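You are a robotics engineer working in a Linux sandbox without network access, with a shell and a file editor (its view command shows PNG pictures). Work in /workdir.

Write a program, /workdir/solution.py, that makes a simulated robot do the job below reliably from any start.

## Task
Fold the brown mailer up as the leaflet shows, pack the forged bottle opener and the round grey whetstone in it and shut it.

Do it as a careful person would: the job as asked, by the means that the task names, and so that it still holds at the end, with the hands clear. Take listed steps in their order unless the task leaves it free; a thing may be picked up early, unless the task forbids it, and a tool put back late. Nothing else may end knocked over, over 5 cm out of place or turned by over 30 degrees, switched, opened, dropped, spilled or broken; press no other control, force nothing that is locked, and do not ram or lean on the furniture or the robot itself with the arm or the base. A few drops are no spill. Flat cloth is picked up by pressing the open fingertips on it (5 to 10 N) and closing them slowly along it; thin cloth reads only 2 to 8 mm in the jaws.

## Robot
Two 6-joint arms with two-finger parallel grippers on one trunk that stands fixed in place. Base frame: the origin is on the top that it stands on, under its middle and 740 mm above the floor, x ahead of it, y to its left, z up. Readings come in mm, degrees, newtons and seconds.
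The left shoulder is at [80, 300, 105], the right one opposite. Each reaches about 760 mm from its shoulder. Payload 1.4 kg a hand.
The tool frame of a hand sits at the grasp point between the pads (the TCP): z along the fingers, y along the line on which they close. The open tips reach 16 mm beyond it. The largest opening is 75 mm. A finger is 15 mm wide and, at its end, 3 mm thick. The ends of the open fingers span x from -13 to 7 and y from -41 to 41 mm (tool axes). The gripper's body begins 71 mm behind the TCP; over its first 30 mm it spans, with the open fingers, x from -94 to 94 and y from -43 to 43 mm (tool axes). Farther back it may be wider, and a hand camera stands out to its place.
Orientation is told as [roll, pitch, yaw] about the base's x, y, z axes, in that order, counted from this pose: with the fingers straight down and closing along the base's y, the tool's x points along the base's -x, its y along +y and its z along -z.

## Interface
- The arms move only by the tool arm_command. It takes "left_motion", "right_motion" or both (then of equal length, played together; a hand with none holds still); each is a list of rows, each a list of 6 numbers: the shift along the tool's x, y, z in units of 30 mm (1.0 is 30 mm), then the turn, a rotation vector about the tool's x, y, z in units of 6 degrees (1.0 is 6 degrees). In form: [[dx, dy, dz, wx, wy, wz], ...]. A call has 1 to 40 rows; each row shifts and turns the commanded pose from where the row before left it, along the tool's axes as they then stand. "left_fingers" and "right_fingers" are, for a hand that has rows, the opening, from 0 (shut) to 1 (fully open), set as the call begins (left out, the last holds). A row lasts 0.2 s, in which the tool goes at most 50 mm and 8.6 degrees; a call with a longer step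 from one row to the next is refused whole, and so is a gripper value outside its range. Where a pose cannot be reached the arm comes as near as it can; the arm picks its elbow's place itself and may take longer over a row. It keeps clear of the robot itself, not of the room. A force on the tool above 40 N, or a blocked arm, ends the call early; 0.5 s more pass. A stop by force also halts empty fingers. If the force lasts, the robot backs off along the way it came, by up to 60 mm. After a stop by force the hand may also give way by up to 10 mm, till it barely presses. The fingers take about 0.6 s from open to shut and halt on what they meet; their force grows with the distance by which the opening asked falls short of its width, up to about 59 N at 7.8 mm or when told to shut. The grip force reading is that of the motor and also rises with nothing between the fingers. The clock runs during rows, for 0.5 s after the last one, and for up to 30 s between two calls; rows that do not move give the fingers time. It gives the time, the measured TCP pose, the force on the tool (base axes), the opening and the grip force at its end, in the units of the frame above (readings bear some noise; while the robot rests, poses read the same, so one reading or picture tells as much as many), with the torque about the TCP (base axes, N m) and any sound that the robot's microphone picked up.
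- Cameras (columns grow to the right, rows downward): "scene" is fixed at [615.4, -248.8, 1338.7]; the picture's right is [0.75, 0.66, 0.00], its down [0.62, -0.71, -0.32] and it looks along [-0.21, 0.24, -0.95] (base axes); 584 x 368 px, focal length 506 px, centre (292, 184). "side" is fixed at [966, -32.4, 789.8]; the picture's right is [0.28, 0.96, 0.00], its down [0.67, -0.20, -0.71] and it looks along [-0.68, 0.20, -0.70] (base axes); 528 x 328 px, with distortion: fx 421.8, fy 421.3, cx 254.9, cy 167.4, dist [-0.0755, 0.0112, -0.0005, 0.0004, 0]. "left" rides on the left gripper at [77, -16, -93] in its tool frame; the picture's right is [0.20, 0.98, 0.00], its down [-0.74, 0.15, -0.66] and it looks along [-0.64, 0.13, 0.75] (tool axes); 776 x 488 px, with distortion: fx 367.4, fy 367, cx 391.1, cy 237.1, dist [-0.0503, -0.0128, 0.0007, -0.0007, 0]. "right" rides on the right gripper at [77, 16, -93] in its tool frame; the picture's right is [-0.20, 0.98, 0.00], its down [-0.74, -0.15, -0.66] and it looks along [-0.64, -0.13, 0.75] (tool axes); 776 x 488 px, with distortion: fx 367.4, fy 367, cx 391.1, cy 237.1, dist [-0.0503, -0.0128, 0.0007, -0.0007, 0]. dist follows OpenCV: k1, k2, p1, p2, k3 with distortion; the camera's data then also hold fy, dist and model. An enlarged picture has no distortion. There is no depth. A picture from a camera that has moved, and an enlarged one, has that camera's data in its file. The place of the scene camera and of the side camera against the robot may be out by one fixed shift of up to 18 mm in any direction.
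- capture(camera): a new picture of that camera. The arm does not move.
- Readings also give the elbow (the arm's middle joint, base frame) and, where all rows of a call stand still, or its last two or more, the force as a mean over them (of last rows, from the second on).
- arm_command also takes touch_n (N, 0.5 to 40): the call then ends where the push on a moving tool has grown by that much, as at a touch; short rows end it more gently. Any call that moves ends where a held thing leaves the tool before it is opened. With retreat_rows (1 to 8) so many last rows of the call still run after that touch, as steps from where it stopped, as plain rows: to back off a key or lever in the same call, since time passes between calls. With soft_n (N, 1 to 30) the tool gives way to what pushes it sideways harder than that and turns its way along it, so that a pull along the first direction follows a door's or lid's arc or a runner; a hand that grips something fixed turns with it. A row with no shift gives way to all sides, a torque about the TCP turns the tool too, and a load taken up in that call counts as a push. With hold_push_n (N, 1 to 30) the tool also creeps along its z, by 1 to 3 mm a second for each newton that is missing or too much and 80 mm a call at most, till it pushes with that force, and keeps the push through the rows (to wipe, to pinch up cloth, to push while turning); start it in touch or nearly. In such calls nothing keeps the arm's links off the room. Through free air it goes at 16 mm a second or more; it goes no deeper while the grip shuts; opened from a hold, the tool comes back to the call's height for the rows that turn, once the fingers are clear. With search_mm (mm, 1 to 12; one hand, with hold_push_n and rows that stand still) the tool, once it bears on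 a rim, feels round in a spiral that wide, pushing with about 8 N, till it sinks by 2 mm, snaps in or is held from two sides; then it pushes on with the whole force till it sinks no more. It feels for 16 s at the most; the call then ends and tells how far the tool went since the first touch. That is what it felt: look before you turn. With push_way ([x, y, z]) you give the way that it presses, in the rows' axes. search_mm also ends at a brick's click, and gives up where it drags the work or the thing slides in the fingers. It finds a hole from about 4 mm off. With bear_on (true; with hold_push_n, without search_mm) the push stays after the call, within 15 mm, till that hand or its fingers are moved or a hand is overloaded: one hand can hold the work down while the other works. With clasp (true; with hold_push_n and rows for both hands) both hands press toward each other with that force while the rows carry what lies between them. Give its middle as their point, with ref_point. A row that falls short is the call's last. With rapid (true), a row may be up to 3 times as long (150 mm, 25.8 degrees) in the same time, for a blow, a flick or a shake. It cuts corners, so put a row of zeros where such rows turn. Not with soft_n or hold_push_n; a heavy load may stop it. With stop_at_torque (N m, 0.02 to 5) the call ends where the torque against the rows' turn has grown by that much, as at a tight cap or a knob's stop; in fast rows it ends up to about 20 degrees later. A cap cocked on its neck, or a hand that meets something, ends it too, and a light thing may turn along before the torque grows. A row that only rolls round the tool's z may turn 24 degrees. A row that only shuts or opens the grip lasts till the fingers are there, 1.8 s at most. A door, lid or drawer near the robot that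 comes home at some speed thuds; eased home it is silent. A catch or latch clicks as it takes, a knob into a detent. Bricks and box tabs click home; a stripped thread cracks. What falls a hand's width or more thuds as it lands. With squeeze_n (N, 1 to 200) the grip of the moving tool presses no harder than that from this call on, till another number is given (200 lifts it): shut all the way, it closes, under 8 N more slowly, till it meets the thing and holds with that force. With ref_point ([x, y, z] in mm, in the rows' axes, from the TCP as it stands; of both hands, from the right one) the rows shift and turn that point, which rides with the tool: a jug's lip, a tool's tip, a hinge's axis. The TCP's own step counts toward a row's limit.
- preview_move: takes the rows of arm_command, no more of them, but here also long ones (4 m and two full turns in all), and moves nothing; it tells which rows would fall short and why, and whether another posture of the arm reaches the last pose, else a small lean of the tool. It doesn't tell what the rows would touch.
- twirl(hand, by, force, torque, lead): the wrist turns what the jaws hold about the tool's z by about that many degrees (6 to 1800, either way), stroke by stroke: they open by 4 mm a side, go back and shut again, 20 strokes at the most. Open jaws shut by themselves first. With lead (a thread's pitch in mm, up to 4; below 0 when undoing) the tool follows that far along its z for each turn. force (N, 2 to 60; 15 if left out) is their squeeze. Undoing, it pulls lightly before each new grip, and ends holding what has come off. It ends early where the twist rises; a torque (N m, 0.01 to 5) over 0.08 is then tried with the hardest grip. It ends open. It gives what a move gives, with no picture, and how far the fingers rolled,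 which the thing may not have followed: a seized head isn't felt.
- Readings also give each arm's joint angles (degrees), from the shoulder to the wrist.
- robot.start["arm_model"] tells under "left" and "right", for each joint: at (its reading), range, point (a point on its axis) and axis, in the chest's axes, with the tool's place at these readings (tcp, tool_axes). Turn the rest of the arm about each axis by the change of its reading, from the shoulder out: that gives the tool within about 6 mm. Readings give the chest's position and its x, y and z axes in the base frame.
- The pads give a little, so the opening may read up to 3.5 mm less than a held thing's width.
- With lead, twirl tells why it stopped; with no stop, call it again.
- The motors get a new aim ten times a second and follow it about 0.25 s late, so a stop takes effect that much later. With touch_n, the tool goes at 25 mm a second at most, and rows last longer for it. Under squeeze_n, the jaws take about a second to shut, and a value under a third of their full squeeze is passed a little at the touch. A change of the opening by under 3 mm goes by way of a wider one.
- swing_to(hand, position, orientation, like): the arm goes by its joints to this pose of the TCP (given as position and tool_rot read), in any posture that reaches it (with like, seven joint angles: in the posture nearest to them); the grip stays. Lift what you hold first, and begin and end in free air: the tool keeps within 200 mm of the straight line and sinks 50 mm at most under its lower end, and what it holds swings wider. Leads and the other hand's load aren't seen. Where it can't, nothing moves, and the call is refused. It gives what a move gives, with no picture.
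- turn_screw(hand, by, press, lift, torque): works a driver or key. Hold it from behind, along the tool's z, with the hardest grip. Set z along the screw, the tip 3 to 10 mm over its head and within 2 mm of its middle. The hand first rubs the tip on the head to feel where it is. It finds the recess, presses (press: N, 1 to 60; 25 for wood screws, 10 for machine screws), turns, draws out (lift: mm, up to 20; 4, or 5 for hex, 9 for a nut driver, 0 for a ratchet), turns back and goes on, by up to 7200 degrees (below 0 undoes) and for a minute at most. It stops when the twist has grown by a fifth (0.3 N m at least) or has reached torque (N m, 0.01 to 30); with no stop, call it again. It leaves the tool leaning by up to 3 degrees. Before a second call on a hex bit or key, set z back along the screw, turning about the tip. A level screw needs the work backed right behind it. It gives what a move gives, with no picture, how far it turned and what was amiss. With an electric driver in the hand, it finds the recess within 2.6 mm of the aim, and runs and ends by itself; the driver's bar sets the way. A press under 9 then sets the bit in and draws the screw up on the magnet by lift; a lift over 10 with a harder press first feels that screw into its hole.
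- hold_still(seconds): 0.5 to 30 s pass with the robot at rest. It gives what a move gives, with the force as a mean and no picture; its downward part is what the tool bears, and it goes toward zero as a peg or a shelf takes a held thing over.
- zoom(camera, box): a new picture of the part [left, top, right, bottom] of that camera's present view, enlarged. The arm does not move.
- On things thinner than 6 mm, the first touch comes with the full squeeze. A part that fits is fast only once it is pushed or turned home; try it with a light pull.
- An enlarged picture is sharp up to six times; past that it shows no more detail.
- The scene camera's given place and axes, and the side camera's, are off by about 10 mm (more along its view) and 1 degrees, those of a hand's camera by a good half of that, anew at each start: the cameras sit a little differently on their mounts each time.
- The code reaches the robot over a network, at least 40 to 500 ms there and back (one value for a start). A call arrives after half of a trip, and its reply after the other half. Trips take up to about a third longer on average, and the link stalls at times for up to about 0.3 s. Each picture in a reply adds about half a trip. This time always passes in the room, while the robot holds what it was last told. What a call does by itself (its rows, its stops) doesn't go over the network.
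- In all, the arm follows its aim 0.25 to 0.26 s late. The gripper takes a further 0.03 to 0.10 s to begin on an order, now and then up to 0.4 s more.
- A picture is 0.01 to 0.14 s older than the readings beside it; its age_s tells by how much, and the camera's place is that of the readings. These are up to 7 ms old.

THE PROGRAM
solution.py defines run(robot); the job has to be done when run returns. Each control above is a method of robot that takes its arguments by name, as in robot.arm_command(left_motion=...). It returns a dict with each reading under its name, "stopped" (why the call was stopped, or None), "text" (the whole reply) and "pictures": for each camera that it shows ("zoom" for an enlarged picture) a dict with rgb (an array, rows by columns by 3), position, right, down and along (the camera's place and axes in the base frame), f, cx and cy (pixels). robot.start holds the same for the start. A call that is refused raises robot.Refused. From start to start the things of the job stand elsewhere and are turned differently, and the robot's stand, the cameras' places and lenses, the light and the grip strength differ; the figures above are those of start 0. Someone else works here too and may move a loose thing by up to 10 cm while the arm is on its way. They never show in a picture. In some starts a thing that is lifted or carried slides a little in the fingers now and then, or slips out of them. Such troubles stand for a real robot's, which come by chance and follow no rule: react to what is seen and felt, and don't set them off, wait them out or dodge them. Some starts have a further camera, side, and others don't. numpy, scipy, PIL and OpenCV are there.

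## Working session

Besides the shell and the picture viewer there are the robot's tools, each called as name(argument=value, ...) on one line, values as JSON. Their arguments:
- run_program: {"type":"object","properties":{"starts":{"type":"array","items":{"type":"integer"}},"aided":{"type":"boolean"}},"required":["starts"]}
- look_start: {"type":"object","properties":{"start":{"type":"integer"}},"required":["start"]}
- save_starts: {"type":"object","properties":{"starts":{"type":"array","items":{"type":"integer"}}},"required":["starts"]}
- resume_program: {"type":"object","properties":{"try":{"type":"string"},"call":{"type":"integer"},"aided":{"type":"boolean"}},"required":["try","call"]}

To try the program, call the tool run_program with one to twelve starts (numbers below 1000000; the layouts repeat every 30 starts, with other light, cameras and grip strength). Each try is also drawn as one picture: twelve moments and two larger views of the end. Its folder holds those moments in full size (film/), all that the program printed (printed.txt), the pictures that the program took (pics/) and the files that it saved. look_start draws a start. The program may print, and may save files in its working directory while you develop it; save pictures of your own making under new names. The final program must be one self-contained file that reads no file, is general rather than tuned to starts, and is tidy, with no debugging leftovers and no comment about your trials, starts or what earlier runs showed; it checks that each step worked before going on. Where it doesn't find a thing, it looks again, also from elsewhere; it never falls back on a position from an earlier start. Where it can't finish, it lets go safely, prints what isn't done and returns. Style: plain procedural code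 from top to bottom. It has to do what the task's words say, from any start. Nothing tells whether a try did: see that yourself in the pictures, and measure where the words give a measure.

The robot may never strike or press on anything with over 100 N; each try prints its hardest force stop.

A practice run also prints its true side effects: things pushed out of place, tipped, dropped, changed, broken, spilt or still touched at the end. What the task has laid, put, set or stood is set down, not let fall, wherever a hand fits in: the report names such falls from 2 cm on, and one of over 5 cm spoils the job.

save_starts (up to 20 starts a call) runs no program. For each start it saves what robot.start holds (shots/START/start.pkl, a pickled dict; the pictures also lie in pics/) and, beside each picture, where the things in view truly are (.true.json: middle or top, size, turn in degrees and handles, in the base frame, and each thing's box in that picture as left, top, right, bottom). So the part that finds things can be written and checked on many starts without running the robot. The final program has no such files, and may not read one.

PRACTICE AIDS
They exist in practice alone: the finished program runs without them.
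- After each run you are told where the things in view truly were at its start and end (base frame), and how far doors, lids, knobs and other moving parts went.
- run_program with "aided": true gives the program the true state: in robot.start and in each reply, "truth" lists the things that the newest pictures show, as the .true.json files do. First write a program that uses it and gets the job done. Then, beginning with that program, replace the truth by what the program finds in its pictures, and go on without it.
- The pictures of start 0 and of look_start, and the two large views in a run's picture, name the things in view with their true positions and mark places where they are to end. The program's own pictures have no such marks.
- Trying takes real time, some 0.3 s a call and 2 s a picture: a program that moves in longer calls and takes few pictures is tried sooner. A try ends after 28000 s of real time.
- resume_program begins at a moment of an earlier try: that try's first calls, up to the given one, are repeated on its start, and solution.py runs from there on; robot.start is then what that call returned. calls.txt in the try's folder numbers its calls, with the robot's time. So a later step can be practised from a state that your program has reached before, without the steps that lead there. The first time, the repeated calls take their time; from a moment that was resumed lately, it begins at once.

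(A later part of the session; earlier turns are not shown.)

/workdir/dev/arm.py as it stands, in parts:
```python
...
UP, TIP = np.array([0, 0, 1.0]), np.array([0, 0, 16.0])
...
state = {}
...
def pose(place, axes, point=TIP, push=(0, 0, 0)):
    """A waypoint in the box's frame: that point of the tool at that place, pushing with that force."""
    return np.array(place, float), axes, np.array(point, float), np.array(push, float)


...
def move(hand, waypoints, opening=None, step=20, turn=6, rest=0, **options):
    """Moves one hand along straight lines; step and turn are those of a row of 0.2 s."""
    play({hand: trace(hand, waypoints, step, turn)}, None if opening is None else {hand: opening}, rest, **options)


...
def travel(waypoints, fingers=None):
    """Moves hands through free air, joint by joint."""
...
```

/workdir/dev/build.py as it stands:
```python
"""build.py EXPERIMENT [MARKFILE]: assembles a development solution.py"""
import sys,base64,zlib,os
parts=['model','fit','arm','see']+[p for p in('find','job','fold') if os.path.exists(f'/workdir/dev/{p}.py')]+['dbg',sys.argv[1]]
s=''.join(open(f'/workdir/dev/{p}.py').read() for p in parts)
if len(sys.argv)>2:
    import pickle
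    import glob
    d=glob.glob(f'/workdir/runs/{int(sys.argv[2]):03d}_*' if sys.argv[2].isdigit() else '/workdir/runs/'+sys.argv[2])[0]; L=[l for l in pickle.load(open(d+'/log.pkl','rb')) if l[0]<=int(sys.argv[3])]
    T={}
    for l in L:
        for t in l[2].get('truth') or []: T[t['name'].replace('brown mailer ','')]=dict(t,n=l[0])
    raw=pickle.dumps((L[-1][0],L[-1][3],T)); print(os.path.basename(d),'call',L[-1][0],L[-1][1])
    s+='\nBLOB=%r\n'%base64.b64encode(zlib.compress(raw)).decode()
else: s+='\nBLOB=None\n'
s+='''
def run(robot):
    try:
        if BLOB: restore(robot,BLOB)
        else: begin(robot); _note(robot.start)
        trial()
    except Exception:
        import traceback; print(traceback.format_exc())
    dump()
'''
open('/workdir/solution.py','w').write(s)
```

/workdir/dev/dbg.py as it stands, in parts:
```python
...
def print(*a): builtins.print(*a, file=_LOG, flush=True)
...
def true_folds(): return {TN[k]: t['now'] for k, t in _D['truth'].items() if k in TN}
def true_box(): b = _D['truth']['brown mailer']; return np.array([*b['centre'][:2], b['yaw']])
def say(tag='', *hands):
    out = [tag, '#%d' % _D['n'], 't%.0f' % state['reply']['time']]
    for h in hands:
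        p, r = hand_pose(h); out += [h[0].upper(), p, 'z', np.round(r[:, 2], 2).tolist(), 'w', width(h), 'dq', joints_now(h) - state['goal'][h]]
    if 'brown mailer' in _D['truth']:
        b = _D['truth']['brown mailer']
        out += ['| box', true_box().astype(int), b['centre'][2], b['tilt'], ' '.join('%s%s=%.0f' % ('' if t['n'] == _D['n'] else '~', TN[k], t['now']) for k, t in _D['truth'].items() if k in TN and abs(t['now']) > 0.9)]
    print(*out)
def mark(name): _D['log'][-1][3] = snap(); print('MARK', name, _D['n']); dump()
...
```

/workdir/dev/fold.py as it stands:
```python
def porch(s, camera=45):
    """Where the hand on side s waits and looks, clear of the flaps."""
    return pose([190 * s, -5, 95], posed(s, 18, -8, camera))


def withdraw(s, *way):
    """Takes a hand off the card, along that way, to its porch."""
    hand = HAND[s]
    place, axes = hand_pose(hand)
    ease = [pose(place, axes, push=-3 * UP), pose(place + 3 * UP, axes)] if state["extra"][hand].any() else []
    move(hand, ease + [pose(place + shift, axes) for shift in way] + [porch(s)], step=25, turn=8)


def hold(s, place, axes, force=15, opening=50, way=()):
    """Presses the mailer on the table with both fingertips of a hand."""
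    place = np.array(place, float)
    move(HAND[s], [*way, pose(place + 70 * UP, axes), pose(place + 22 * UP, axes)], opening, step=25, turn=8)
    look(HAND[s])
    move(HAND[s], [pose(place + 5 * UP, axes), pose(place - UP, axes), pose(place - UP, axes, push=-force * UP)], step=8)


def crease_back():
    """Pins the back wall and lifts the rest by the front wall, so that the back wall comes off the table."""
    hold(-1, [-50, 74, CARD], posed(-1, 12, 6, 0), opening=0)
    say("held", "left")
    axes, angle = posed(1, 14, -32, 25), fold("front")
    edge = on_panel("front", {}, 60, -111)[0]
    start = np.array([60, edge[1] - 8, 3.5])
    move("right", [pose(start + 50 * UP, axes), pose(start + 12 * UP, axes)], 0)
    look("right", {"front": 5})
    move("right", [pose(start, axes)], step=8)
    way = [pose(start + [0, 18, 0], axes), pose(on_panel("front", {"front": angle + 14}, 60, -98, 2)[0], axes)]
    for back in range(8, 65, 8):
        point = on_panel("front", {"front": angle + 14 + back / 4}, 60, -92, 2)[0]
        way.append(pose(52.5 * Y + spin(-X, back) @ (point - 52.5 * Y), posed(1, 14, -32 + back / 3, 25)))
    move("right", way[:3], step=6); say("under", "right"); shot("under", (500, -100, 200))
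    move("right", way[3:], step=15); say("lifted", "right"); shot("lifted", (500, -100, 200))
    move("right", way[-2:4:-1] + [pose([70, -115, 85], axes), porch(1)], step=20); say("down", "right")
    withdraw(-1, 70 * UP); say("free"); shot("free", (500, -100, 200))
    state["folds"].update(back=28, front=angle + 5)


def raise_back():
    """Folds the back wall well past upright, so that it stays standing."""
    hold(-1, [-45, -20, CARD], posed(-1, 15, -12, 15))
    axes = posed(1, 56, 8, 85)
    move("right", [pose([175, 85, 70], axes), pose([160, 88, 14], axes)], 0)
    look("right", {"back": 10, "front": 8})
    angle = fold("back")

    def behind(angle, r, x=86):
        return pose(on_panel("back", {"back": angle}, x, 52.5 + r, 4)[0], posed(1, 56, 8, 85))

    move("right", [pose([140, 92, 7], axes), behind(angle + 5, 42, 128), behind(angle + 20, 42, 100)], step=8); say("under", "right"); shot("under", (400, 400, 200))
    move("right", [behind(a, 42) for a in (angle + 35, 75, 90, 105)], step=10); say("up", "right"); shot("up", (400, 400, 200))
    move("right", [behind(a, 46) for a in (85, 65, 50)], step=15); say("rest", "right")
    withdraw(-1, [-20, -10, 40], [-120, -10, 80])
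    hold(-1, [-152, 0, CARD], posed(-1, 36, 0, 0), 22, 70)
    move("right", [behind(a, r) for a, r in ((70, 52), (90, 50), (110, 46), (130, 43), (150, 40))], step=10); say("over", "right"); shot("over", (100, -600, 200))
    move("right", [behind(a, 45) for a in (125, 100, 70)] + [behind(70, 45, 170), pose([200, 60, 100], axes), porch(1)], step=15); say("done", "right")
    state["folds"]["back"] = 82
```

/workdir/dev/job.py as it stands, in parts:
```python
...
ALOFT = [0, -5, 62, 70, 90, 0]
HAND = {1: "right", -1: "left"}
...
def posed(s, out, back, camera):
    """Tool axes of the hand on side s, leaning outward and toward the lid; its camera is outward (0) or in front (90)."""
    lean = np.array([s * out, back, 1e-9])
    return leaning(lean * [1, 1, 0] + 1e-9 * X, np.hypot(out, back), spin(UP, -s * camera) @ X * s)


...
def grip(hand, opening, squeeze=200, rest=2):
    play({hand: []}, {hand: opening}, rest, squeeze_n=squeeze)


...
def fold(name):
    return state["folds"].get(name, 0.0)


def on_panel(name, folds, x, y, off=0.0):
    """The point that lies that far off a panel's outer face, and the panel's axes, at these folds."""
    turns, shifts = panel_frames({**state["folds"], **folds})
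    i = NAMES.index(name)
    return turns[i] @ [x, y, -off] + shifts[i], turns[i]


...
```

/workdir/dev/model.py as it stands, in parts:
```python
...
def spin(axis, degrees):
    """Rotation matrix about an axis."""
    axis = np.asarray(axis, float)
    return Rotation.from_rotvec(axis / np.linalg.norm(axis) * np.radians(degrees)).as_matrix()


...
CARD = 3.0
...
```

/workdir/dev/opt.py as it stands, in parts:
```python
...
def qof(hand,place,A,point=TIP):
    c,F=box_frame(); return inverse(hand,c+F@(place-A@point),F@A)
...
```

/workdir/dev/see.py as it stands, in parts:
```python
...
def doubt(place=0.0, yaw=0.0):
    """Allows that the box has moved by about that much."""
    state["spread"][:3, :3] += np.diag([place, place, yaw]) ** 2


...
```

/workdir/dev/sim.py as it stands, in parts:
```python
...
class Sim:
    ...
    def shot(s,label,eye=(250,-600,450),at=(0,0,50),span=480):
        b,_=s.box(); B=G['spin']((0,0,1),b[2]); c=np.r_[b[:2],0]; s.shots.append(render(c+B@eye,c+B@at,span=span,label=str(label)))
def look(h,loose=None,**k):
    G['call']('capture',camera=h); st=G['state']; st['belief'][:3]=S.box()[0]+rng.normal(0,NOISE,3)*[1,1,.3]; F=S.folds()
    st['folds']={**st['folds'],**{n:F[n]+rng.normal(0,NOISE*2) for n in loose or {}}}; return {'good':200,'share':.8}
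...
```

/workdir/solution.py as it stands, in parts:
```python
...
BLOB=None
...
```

```bash
cd /workdir; python3 - <<'E'
s=open('/workdir/dev/fold.py').read()
a=s.index('def crease_back'); b=s.index('def raise_back')
s=s[:a]+'''def at_front(front, back=0.0, depth=12, push=0.0):
    """The right fingertip against the front wall's edge, with the base lifted by back about its rear crease."""
    axes, edge = posed(1, 14, -16, 15), on_panel("front", {"front": front}, 55, -111.1)[0]
    edge = 52.5 * Y + spin(-X, back) @ (edge - 52.5 * Y)
    return pose(edge + min(depth, edge[2] - 3) * axes[:, 2] - 4 * Y, axes, push=push * Y)


def meet_front():
    """Brings the right fingertip against the edge of the front wall."""
    place, axes = at_front(fold("front"))[:2]
    move("right", [pose(place + [0, -12, 60], axes), pose(place + [0, -12, 12], axes)], 0)
    look("right", {"front": 5})
    place, angle = at_front(fold("front"))[0], fold("front")
    move("right", [pose(place - 10 * Y, axes), at_front(angle, push=3)] + [at_front(angle + a, push=3) for a in (8, 16, 24)], step=5)
    return angle + 24


def crease_back():
    """Pins the back wall and lifts the rest by the front wall, so that the back wall comes off the table."""
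    hold(-1, [-50, 76, CARD], posed(-1, 12, 6, 0), opening=0)
    say("held", "left")
    angle = meet_front(); say("met", "right"); shot("under", (500, -100, 200))
    way = [at_front(max(angle, 42 + back / 3), back, 22) for back in range(8, 65, 8)]
    move("right", way, step=15); say("lifted", "right"); shot("lifted", (500, -100, 200))
    move("right", way[-2:2:-1] + [pose(way[2][0] + [10, -40, 0], way[2][1]), pose([120, -110, 110], way[2][1]), porch(1)], step=20); say("down", "right")
    withdraw(-1, 70 * UP); say("free"); shot("free", (500, -100, 200))
    state["folds"].update(back=28, front=30)


'''+s[b:]
open('/workdir/dev/fold.py','w').write(s)
E
python3 dev/build.py e17; python3 dev/sim.py 230 4 -90 front=22 | cut -c1-240
```

```text
held #4 t8 L [-50.8  75.1   3.9] z [0.2, -0.11, -0.97] w 0 dq [ 0.1 -0.1 -0.3  0.7  0.1 -0. ] | box [230   4 -90] 1 0 front=17
   SIM SELF 12 right railA/right post
met #7 t15 R [ 54.3 -98.6  27.4] z [-0.23, 0.27, -0.93] w 0 dq [-0.  -0.1 -0.   0.5  0.2 -0.2] | box [231   3 -89] 1 0 front=40
   SIM SELF 0 right railA/left fore
   SIM HIT {'left rail/front': 2.0}
lifted #8 t19 R [ 51.4  33.  124.6] z [-0.24, 0.24, -0.94] w 0 dq [ 0.5 -0.7 -0.3  2.  -1.6  0.6] | box [258   3 -88] 46 59 front=77 back=59
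   SIM SELF 10 right railA/left fore
   SIM HIT {'left rail/front': 1.7}
down #9 t25 R [189.7  -4.7  95.1] z [-0.31, 0.14, -0.94] w 0 dq [ 0.1 -0.   0.  -0.1  0.1  0.1] | box [235   2 -88] 19 19 front=40 back=19
free #10 t28 | box [235   2 -88] 18 18 front=38 back=18
under #16 t39 R [116.6 111.3  14. ] z [-0.8, -0.04, -0.6] w 0 dq [-2.2 -0.5 -0.8 -2.3  4.  -1.2] | box [236  15 -80] 1 0 front=35 back=12 lid=-3 back ear+=10
up #17 t42 R [87.  47.4 41.7] z [-0.82, -0.12, -0.56] w 0 dq [-0.   0.  -0.   0.   0.6 -0. ] | box [235  17 -79] 1 0 front=35 back=20 lid=-5 back ear+=39
rest #18 t44 R [86.  86.2 33.4] z [-0.83, -0.12, -0.55] w 0 dq [-0.  -0.1  0.  -0.  -0.   0. ] | box [235  16 -79] 1 0 front=35 back=15 lid=-5 back ear+=35
   SIM SELF -3 left fingA/left plate
   SIM SELF -3 left fingA/left plate
over #23 t57 R [85.9 20.6 26.5] z [-0.83, -0.12, -0.55] w 0 dq [-0.   0.  -0.   0.  -0.1 -0. ] | box [236  15 -79] 1 0 front=34 back=14 lid=-5 back ear+=34 top-=2
   SIM SELF -3 left fingA/left plate
done #24 t63 R [189.9  -5.   95. ] z [-0.31, 0.14, -0.94] w 0 dq [-0.   0.  -0.   0.  -0.1 -0. ] | box [236  15 -79] 1 0 front=34 back=14 lid=-5 back ear+=33 top-=2
 sim 63 s, real 4 s
```

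View /workdir/tmp/s.png

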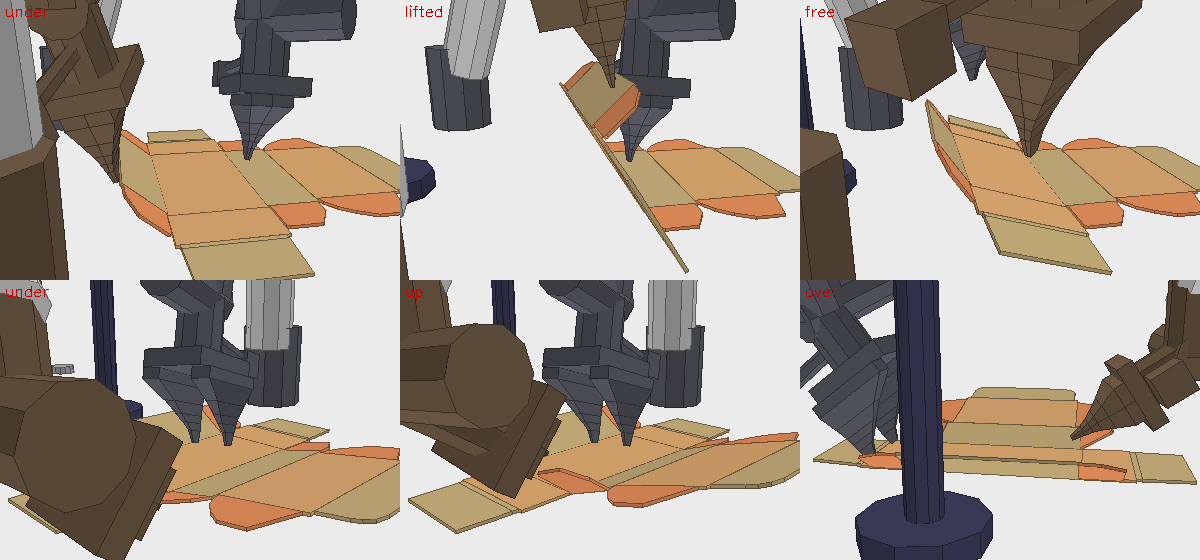

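```bash
cd /workdir; python3 - <<'E'
s=open('/workdir/dev/fold.py').read()
s=s.replace('55, -111.1)','70, -111.1)').replace('posed(1, 14, -16, 15), on','posed(1, 17, -16, 25), on').replace('[-50, 76, CARD], posed(-1, 12, 6, 0)','[-55, 80, CARD], posed(-1, 20, 10, 0)').replace('range(8, 65, 8)','range(8, 57, 8)').replace('way[-2:2:-1]','way[-2:1:-1]')
a=s.index('def raise_back')
s=s[:a]+'''def raise_back():
    """Folds the back wall well past upright, so that it stays standing."""
    hold(-1, [-45, -15, CARD], posed(-1, 15, -12, 15))
    axes = posed(1, 55, 6, 88)
    move("right", [pose([190, 110, 90], axes), pose([165, 140, 35], axes)], 0)
    look("right", {"back": 10, "front": 8})
    angle = fold("back")

    def behind(angle, r, x=82):
        return pose(on_panel("back", {"back": angle}, x, 52.5 + r, 4)[0], axes)

    move("right", [pose([155, 148, 10], axes), pose([123, 148, 10], axes), behind(angle + 14, 98, 120)], step=8); say("under", "right"); shot("under", (300, 500, 300))
    move("right", [behind(angle + 28, 85, 104), behind(62, 66, 86), behind(80, 58), behind(104, 54)], step=10); say("up", "right"); shot("up", (300, 500, 300))
    move("right", [behind(a, 54) for a in (85, 65, 50)], step=15); say("rest", "right")
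    withdraw(-1, [-20, -10, 40], [-120, -10, 80])
    hold(-1, [-152, 8, CARD], posed(-1, 36, 0, 0), 22, 60)
    move("right", [behind(a, r) for a, r in ((70, 56), (90, 53), (110, 49), (130, 46), (150, 43))], step=10); say("over", "right"); shot("over", (300, -400, 400))
    move("right", [behind(a, 48) for a in (125, 100, 70)] + [behind(70, 48, 170), pose([200, 60, 100], axes), porch(1)], step=15); say("done", "right")
    state["folds"]["back"] = 82
'''
open('/workdir/dev/fold.py','w').write(s)
E
python3 dev/build.py e17; python3 dev/sim.py 230 4 -90 front=22 | cut -c1-240
```

```text
held #4 t8 L [-55.5  79.1   4.7] z [0.34, -0.17, -0.92] w 0 dq [ 0.  -0.2 -0.4  0.8 -0.  -0. ] | box [230   3 -90] 1 0 front=17
met #7 t15 R [ 69.8 -99.2  27. ] z [-0.28, 0.27, -0.92] w 0 dq [-0.  -0.1  0.   0.7  0.  -0.2] | box [232   2 -88] 1 0 front=39
lifted #8 t19 R [ 66.5  16.7 122.1] z [-0.28, 0.26, -0.92] w 0 dq [ 0.2 -0.4 -0.2  1.4 -0.5  0.2] | box [253   1 -88] 43 52 front=75 back=52
down #9 t24 R [189.9  -5.1  95. ] z [-0.31, 0.14, -0.94] w 0 dq [ 0.1 -0.   0.  -0.   0.1  0.1] | box [234   1 -88] 13 13 front=38 back=13
free #10 t27 | box [234   1 -88] 12 12 front=36 back=12
under #16 t39 R [124.1 146.8  34.1] z [-0.81, -0.08, -0.58] w 0 dq [-0.4  0.  -0.1 -0.3  0.9 -0.2] | box [234   2 -86] 1 0 front=33 back=14 lid=-3 wing+=22
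up #17 t43 R [82.  44.8 55.2] z [-0.82, -0.09, -0.57] w 0 dq [-0.  0. -0.  0. -0. -0.] | box [234   2 -86] 1 0 front=33 back=14 lid=1 wing+=24
rest #18 t45 R [82.  91.3 39.4] z [-0.82, -0.09, -0.57] w 0 dq [ 0. -0.  0.  0.  0.  0.] | box [234   2 -86] 1 0 front=33 back=13 wing+=23
over #23 t57 R [82.  18.  27.8] z [-0.82, -0.09, -0.57] w 0 dq [-0.  0. -0.  0.  0. -0.] | box [235   1 -86] 2 0 front=32 back=10 lid=-3 wing+=20 top-=2
done #24 t64 R [189.9  -5.   95. ] z [-0.31, 0.14, -0.94] w 0 dq [-0.1  0.  -0.   0.  -0.1 -0. ] | box [235   1 -86] 2 0 front=32 back=9 lid=-4 wing+=19 top-=2
 sim 64 s, real 5 s
```

View /workdir/tmp/s.png

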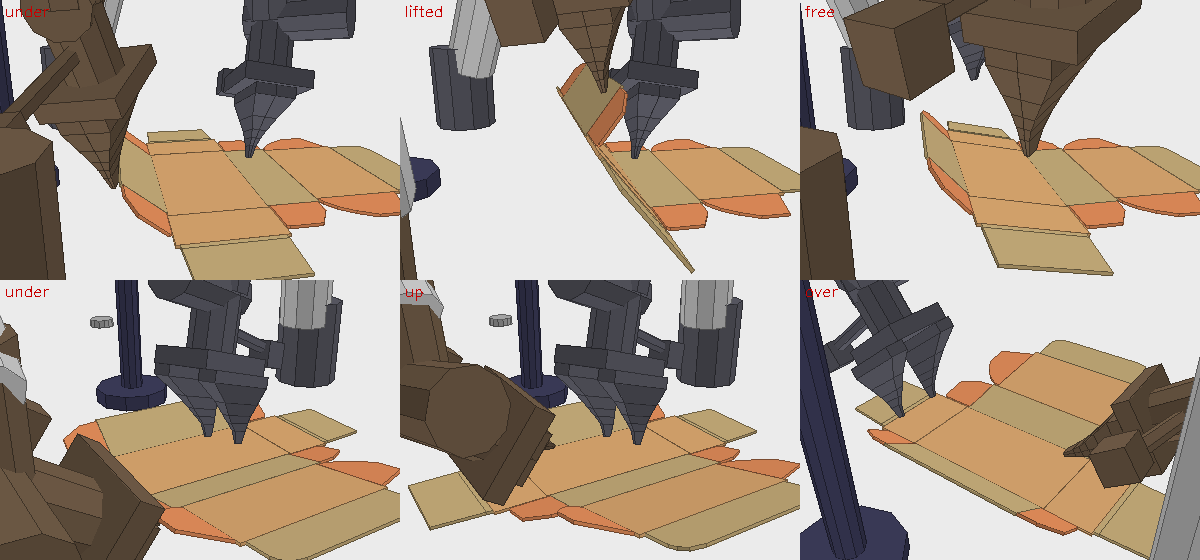

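```bash
cd /workdir; python3 - <<'E'
s=open('/workdir/dev/fold.py').read()
a=s.index('    way = [at_front(max'); b=s.index('def raise_back')
s=s[:a]+'''    way = [at_front(max(angle, 42 + back / 3), back, 22) for back in range(8, 41, 8)]
    way += [pose([85, 52.5, 0] + spin(-X, back) @ [0, -r, -5], posed(1, 24, -12, 25)) for back, r in ((60, 122), (72, 106), (86, 98))]
    move("right", way, step=15); say("lifted", "right"); shot("lifted", (500, -100, 200))
    place, axes = way[-1][:2]
    move("right", [pose(place + [0, -40, -10], axes), pose(place + [20, -130, -5], axes), pose(place + [90, -140, 40], axes)], step=20); say("down", "right")
    withdraw(-1, 60 * UP + 10 * Y, [-110, 20, 130]); say("free"); shot("free", (500, -100, 200))
    move("right", [porch(1)])
    state["folds"].update(back=38, front=35)


'''+s[b:]
s=s.replace('''    move("right", [pose([155, 148, 10], axes), pose([123, 148, 10], axes), behind(angle + 14, 98, 120)], step=8)''','''    move("right", [pose([155, 128, 12], axes), pose([110, 128, 12], axes), behind(angle + 5, 80, 102)], step=8)''').replace('behind(angle + 28, 85, 104), behind(62, 66, 86)','behind(max(angle + 15, 55), 68, 88)')
open('/workdir/dev/fold.py','w').write(s)
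E
python3 dev/build.py e17; python3 dev/sim.py 230 4 -90 front=22 | cut -c1-240
```

```text
held #4 t8 L [-55.5  79.1   4.7] z [0.34, -0.17, -0.92] w 0 dq [ 0.  -0.2 -0.4  0.8 -0.  -0. ] | box [230   3 -90] 1 0 front=17
met #7 t15 R [ 69.8 -99.2  27. ] z [-0.28, 0.27, -0.92] w 0 dq [-0.  -0.1  0.   0.7  0.  -0.2] | box [232   2 -88] 1 0 front=39
lifted #8 t19 R [ 70.3  37.2 106.7] z [-0.47, 0.19, -0.86] w 0 dq [ 0.6 -0.6 -0.6 -1.3 -3.   0.7] | box [256   0 -86] 43 52 front=103 back=52
   SIM SELF 12 right cam/right link1
down #9 t22 R [174.8 -99.2 137.3] z [-0.4, 0.2, -0.89] w 0 dq [ 0.   0.   0.  -0.1  0.   0. ] | box [237  -2 -86] 14 14 front=56 back=14
   SIM SELF 12 right cam/right link1
free #10 t27 | box [237  -2 -86] 13 12 front=54 back=13 lid=-1
   SIM SELF 11 right cam/right link1
under #17 t41 R [109.5 135.3  13.2] z [-0.8, -0.07, -0.59] w 0 dq [-0.9  0.  -0.  -0.4  1.4 -0.5] | box [239   0 -83] 1 0 front=50 back=12 lid=-4 wing+=-2
up #18 t44 R [82.  44.8 55.2] z [-0.82, -0.09, -0.57] w 0 dq [-0.  0. -0.  0. -0. -0.] | box [240   0 -83] 1 0 front=50 back=14 lid=-4 wing+=-1
rest #19 t46 R [82.  91.3 39.4] z [-0.82, -0.09, -0.57] w 0 dq [ 0. -0.  0. -0.  0.  0.] | box [240   0 -83] 1 0 front=50 back=13 lid=-4 wing+=-1
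over #24 t59 R [81.8 17.9 28.3] z [-0.82, -0.09, -0.57] w 0 dq [-0.   0.  -0.   0.  -0.2 -0. ] | box [240   0 -82] 2 0 front=50 back=11 lid=-4 top-=2
done #25 t65 R [189.9  -5.   95. ] z [-0.31, 0.14, -0.94] w 0 dq [-0.   0.  -0.   0.  -0.1 -0. ] | box [241   0 -82] 1 0 front=50 back=10 lid=-5 top-=2
 sim 65 s, real 5 s
```

View /workdir/tmp/s.png

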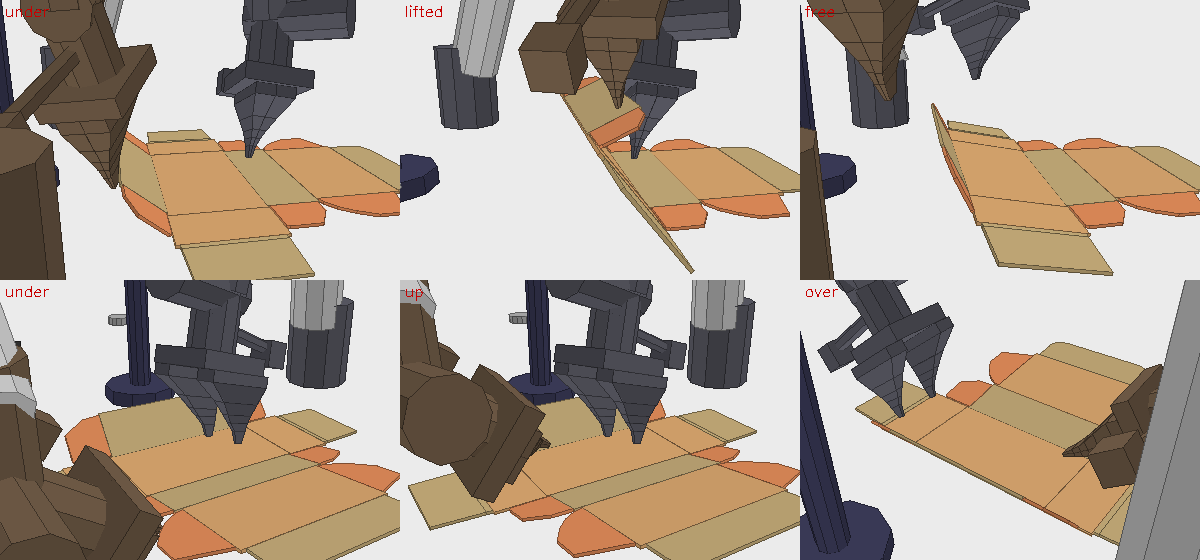

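```bash
cd /workdir; cat > tmp/o3.py <<'E'
exec(open('/workdir/dev/opt.py').read())
def crank(back,roll,x,out,depth=22):
    c=np.array([x,52.5,0])+spin(-X,back)@[0,-105,0]; R=spin(-X,roll)
    return c+R@[0,0,58.6-depth],R@posed(1,out,0,0)
for bench in((230,4,-90),(230,4,-105),(230,30,-110),(215,40,-120)):
  state['belief'][:3]=bench
  for x,out in((70,15),(70,30),(20,30),(70,42)):
    o=[]
    for back in(0,120,130,140):
        ok=[r for r in range(-20,80,2) if qof('right',*crank(back,r,x,out))[1]>2]
        o.append('%d:%s'%(back,(ok[0],ok[-1]) if ok else None))
    p,A=crank(0,-6,x,out); print(bench,x,out,*o,'self %.0f %s'%M(np.array(ALOFT,float),qof('right',p,A)[0]))
E
python3 tmp/o3.py
```

```text
(230, 4, -90) 70 15 0:(-20, 50) 120:(-20, 10) 130:(-20, 10) 140:(-20, 10) self 75 right cam/right link1
(230, 4, -90) 70 30 0:(-20, 60) 120:(-20, 20) 130:(-20, 20) 140:(-20, 20) self 59 right stalk/right link1
(230, 4, -90) 20 30 0:(-20, 62) 120:(-20, 20) 130:(-20, 20) 140:(-20, 20) self 82 right railA/right post
(230, 4, -90) 70 42 0:(-20, 68) 120:(-20, 28) 130:(-20, 28) 140:(-20, 28) self 45 right cam/right plate
(230, 4, -105) 70 15 0:(-20, 66) 120:(-20, 18) 130:(-20, 20) 140:(-20, 20) self 73 right fingA/right post
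(230, 4, -105) 70 30 0:(-20, 76) 120:(-20, 34) 130:(-20, 32) 140:(-20, 34) self 46 right cam/right plate
(230, 4, -105) 20 30 0:(-20, 78) 120:(-20, 36) 130:(-20, 34) 140:(-20, 34) self 68 right fingA/right post
(230, 4, -105) 70 42 0:(-20, 78) 120:(-20, 46) 130:(-20, 44) 140:(-20, 44) self 22 right cam/right plate
(230, 30, -110) 70 15 0:(-20, 72) 120:(-20, 24) 130:(-20, 24) 140:(-20, 24) self 58 right fingA/right post
(230, 30, -110) 70 30 0:(-20, 78) 120:(-20, 42) 130:(-20, 42) 140:(-20, 42) self 54 right fingA/right post
(230, 30, -110) 20 30 0:(-20, 78) 120:(-20, 44) 130:(-20, 42) 140:(-20, 42) self 65 right fingA/right post
(230, 30, -110) 70 42 0:(-20, 78) 120:(-20, 58) 130:(-20, 56) 140:(-20, 54) self 45 right stalk/right plate
(215, 40, -120) 70 15 0:(-20, 78) 120:(-20, 40) 130:(-20, 40) 140:(-20, 40) self 40 right fingA/right post
(215, 40, -120) 70 30 0:(-20, 78) 120:(-20, 62) 130:(-20, 60) 140:(-20, 58) self 28 right fingA/right post
(215, 40, -120) 20 30 0:(-20, 78) 120:(-20, 66) 130:(-20, 64) 140:(-20, 62) self 39 right cam/right post
(215, 40, -120) 70 42 0:(-20, 78) 120:(-20, 76) 130:(-20, 74) 140:(-20, 72) self 20 right fingA/right post
```

```bash
cd /workdir; python3 - <<'E'
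s=open('/workdir/dev/fold.py').read()
a=s.index('def at_front')
s=s[:a]+'''def raise_front():
    """Folds the front wall well past upright with the right fingertip, so that it stays standing."""
    def at_edge(angle, push=0.0, away=0.0, up=0.0):
        axes, edge = posed(1, 17, -16, 25), on_panel("front", {"front": angle}, 60, -111.1)[0]
        return pose(edge + min(12, edge[2] - 3) * axes[:, 2] - (4 + away) * Y + up * UP, axes, push=push * spin(-X, angle / 2) @ Y)

    def behind(angle, r):
        return pose(on_panel("front", {"front": angle}, 45, -52.5 - r, 3)[0], posed(1, 17, -8, 20))

    angle = fold("front")
    move("right", [at_edge(angle, away=12, up=60), at_edge(angle, away=12, up=12)], 0)
    look("right", {"front": 5})
    angle = fold("front")
    move("right", [at_edge(angle, away=9)] + [at_edge(a, 3) for a in np.arange(angle, max(angle + 1, 60), 10)], step=6); say("met", "right")
    move("right", [behind(a, r) for a, r in ((85, 44), (105, 43), (125, 42), (152, 41))], step=10); say("over", "right"); shot("front", (500, -100, 200))
    move("right", [behind(a, 47) for a in (125, 100, 72)] + [at_edge(72, away=6, up=35)], step=15)
    state["folds"]["front"] = 82
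    look("right", {"front": 8}); say("front", "right")


def crease_back():
    """Lifts the base by the front wall while the back wall is pinned, so that the back wall stays off the table."""
    axes, lean = posed(1, 20, 0, 0), fold("front") - 90

    def cranked(back, up=0.0):
        turn = spin(-X, lean + 0.36 * back)
        return pose([60, 52.5, CARD / 2] + spin(-X, back) @ (-105 * Y) + (32 + up) * turn @ UP, turn @ axes)

    move("right", [cranked(0, 45)], 30)
    move("right", [cranked(0)], step=10)
    grip("right", 0); say("gripped", "right")
    move("right", [cranked(back) for back in range(6, 85, 6)], step=14); say("cranked", "right"); shot("cranked", (500, -100, 200))
    move("right", [cranked(back) for back in (72, 60, 48)], step=14)
    withdraw(-1, [-10, 10, 50], [-130, 40, 110], [-190, 0, 130])
    move("right", [cranked(back) for back in (36, 24, 12, 0)], step=14); say("flat", "right")
    state["folds"].update(back=40, front=75)
    doubt(4, 2)
    hold(-1, [-152, 8, CARD], posed(-1, 36, 0, 0), 22, 60)
    grip("right", 30)
    move("right", [cranked(0, 50), porch(1)]); say("free"); shot("free", (500, -100, 200))


def raise_back():
    """Folds the back wall well past upright, so that it stays standing."""
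    axes = posed(1, 55, 6, 88)
    move("right", [pose([190, 90, 90], axes), pose([165, 120, 40], axes)], 0)
    look("right", {"back": 10, "front": 8})
    angle = fold("back")

    def behind(angle, r, x=82):
        return pose(on_panel("back", {"back": angle}, x, 52.5 + r, 4)[0], axes)

    move("right", [behind(angle - 22, 72, 150), behind(angle - 22, 72, 105), behind(angle, 66, 90)], step=10); say("under", "right"); shot("under", (300, 500, 300))
    move("right", [behind(angle + 12, 60), behind(72, 54), behind(90, 50)], step=10); say("up", "right"); shot("up", (300, 500, 300))
    move("right", [behind(a, r) for a, r in ((110, 47), (130, 45), (150, 43))], step=10); say("over", "right"); shot("over", (300, -400, 400))
    move("right", [behind(a, 48) for a in (125, 100, 70)] + [behind(70, 48, 170), pose([200, 60, 100], axes), porch(1)], step=15); say("done", "right")
    state["folds"]["back"] = 82
'''
open('/workdir/dev/fold.py','w').write(s)
E
cat > dev/e17.py <<'E'
def trial():
    if not BLOB: state['belief'][:3]=true_box(); state['folds']=true_folds()
    travel({HAND[s]:[porch(s)] for s in HAND})
    hold(-1, [-55, 80, CARD], posed(-1, 20, 10, 0), opening=0)
    raise_front(); mark('front'); crease_back(); mark('creased'); raise_back(); mark('back')
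E
python3 dev/build.py e17; python3 dev/sim.py 230 4 -90 front=22 | cut -c1-240
```

```text
met #7 t15 R [ 60.7 -89.4  36.5] z [-0.27, 0.26, -0.93] w 0 dq [ 0.1  0.   0.2  0.8 -0.4 -0. ] | box [232   2 -88] 1 0 front=53
over #8 t18 R [ 51.4 -27.7  29.3] z [-0.28, 0.11, -0.96] w 0 dq [ 0.2 -1.  -0.4  3.1 -1.1  0.4] | box [232   2 -88] 1 0 front=132 front ear+=-1 front ear-=-1
front #10 t20 R [ 52.7 -82.6  80.6] z [-0.28, 0.28, -0.92] w 0 dq [-0.   0.   0.  -0.  -0.1 -0.1] | box [232   2 -88] 1 0 ~front=74 ~front ear+=-1 ~front ear-=-1
MARK front 10
gripped #13 t27 R [ 59.9 -61.2  32.2] z [-0.34, 0.26, -0.9] w 2.5 dq [-0.   0.   0.  -0.  -0.1 -0.1] | box [232   2 -88] 1 0 front=74 front ear+=-1 front ear-=-1
cranked #14 t31 R [ 60.6  39.3 134.3] z [-0.33, -0.28, -0.9] w 2.4 dq [ 0.4  0.4  0.5  1.4 -1.2 -0.1] | box [274   2 -88] 53 77 front=30 back=77
Traceback (most recent call last):
  File "solution", line 1017, in run
  File "solution", line 1009, in trial
  File "solution", line 930, in crease_back
  File "solution", line 886, in withdraw
  File "solution", line 435, in move
  File "solution", line 380, in trace
Stuck: the left arm cannot reach its way

 sim 33 s, real 4 s
```

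View /workdir/tmp/s.png

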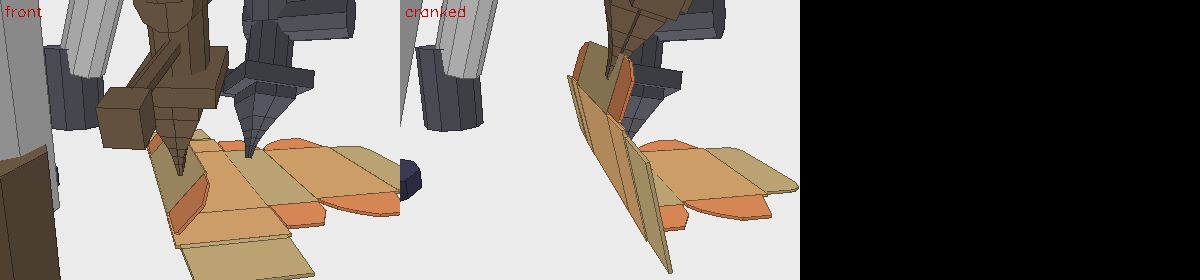

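```bash
cd /workdir; python3 - <<'E'
s=open('/workdir/dev/fold.py').read()
s=s.replace('''def withdraw(s, *way):
    """Takes a hand off the card, along that way, to its porch."""''','''def withdraw(s, shift, *way):
    """Takes a hand off the card by a shift, then along that way to its porch."""''').replace("[pose(place + shift, axes) for shift in way] + [porch(s)]","[pose(place + shift, axes), *way, porch(s)]")
s=s.replace("withdraw(-1, [-10, 10, 50], [-130, 40, 110], [-190, 0, 130])","withdraw(-1, [-10, 5, 30], pose([-170, 90, 110], posed(-1, 25, -8, 20)))")
open('/workdir/dev/fold.py','w').write(s)
E
python3 dev/build.py e17; python3 dev/sim.py 230 4 -90 front=22 | cut -c1-240 | tail -n +6
```

```text
cranked #14 t31 R [ 60.6  39.3 134.3] z [-0.33, -0.28, -0.9] w 2.4 dq [ 0.4  0.4  0.5  1.4 -1.2 -0.1] | box [274   2 -88] 53 77 front=30 back=77
flat #17 t40 R [ 60.5 -61.8  32.4] z [-0.34, 0.25, -0.91] w 2.5 dq [ 0.  -0.  -0.1  0.3 -0.1 -0. ] | box [231   1 -88] 1 0 front=74 back=28
free #22 t51 | box [232   1 -88] 2 0 front=71 back=26 lid=-3 top-=2
MARK creased 22
under #25 t59 R [100.7 123.7  21.7] z [-0.8, -0.05, -0.59] w 0 dq [-1.6 -0.2 -0.2 -0.5  1.8 -0.3] | box [235   1 -87] 7 3 front=69 back=31 lid=-3 outer-=3 top-=2
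up #26 t61 R [93.6 93.7 52. ] z [-0.8, 0.04, -0.59] w 0 dq [-2.5 -0.8 -1.4 -5.   3.2 -0.5] | box [232   2 -88] 6 3 front=68 back=52 lid=-12 back ear+=8 wing+=22 outer-=2 top-=2
over #27 t63 R [94.3 77.4 38.6] z [-0.81, 0.11, -0.58] w 0 dq [-3.8 -2.2 -2.7 -7.3  4.2 -0.6] | box [219   6 -92] 1 0 front=68 back=49 lid=-10 wing+=32 top-=2
done #28 t70 R [189.9  -5.   95. ] z [-0.31, 0.14, -0.94] w 0 dq [-0.1  0.  -0.   0.  -0.1 -0. ] | box [214   8 -94] 1 0 front=68 back=30 lid=-7 back ear+=-1 wing+=13 top-=2
MARK back 28
 sim 70 s, real 7 s
```

View /workdir/tmp/s.png

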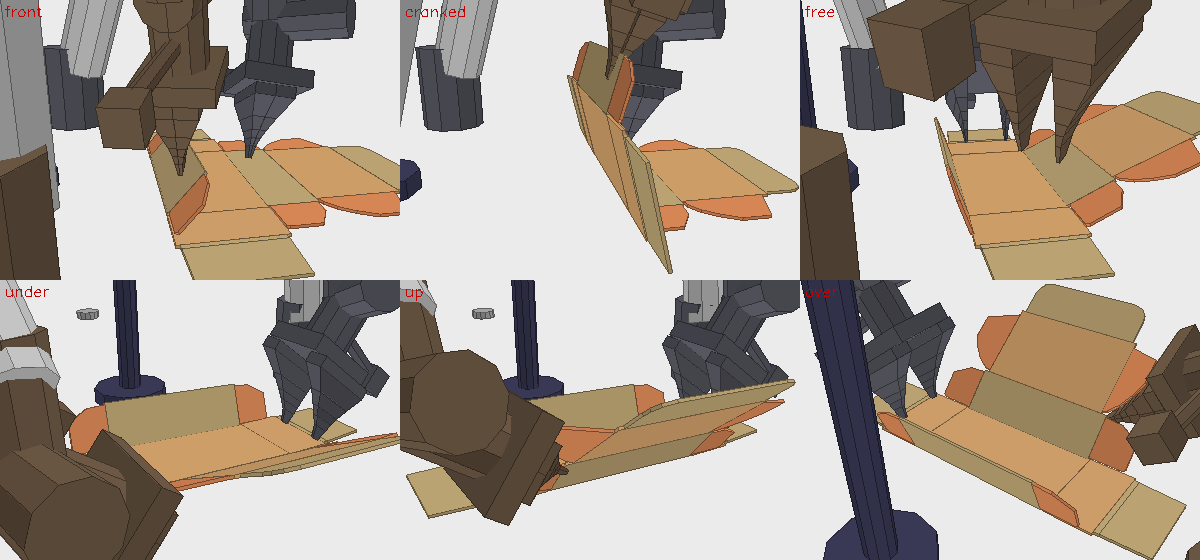

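```bash
cd /workdir; python3 - <<'E'
s=open('/workdir/dev/fold.py').read()
a=s.index('def crease_back')
s=s[:a]+'''def raise_back():
    """Creases the back wall: with it flat on the table, the base is swung right over it by the front wall."""
    axes, lean = posed(1, 28, 0, 0), fold("front") - 90

    def cranked(back, force=0.0, slid=0.0, up=0.0):
        turn, radial = spin(-X, max(lean * (1 - back / 90), back - 95, 0.0 if back > 90 else -90)), spin(-X, back) @ -Y
        return pose([50, 52.5 - slid, CARD / 2] + 105 * radial + (32 + up) * turn @ UP, turn @ axes, push=-force * radial)

    move("right", [cranked(0, up=45)], 30)
    move("right", [cranked(0)], step=10)
    grip("right", 0); say("gripped", "right")
    move("right", [cranked(back) for back in range(10, 71, 10)] + [cranked(78, 6)], step=14); say("cranked", "right"); shot("cranked", (500, -100, 200))
    withdraw(-1, [-10, 5, 30], pose([-170, 95, 120], posed(-1, 25, -10, 20)), pose([-215, 30, 140], posed(-1, 25, -15, 30)), end=False)
    move("right", [cranked(back, 6, slid) for back, slid in ((90, 0), (102, 0), (114, 8), (126, 45), (134, 75), (140, 100))], step=12); say("over", "right"); shot("over", (500, -100, 200))
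    move("right", [cranked(back, 0, slid) for back, slid in ((126, 60), (110, 30), (90, 15), (70, 0), (50, 0), (30, 0), (15, 0), (0, 0))], step=16); say("flat", "right"); shot("flat", (500, -100, 200))
    state["folds"].update(back=82)
    doubt(4, 2)
    hold(-1, [-55, 0, CARD], posed(-1, 18, -8, 10), opening=40)
    grip("right", 30)
    move("right", [cranked(0, up=50)]); say("free")
    state["folds"].update(front=50)
    look("right", {"front": 25, "back": 8})
'''
s=s.replace("def withdraw(s, shift, *way):","def withdraw(s, shift, *way, end=True):").replace("*way, porch(s)]","*way] + [porch(s)] * end")
open('/workdir/dev/fold.py','w').write(s)
E
sed -i "s/crease_back(); mark('creased'); raise_back(); mark('back')/raise_back(); mark('back'); raise_front(); mark('walls')/" dev/e17.py
python3 dev/build.py e17; python3 dev/sim.py 230 4 -90 front=22 | cut -c1-240 | tail -n +5
```

```text
gripped #13 t27 R [ 49.8 -61.3  32.2] z [-0.47, 0.24, -0.85] w 2.6 dq [-0.   0.   0.  -0.1 -0.1 -0.1] | box [232   2 -88] 1 0 front=74 front ear+=-1 front ear-=-1
cranked #14 t32 R [ 52.3   7.8 125.5] z [-0.45, -0.06, -0.89] w 2.4 dq [ 0.6  0.9  1.   2.7 -3.3  0.6] | box [262   1 -87] 48 62 front=32 back=62
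Traceback (most recent call last):
  File "solution", line 1002, in run
  File "solution", line 994, in trial
  File "solution", line 930, in raise_back
  File "solution", line 435, in move
  File "solution", line 380, in trace
Stuck: the right arm cannot reach its way

 sim 35 s, real 4 s
```

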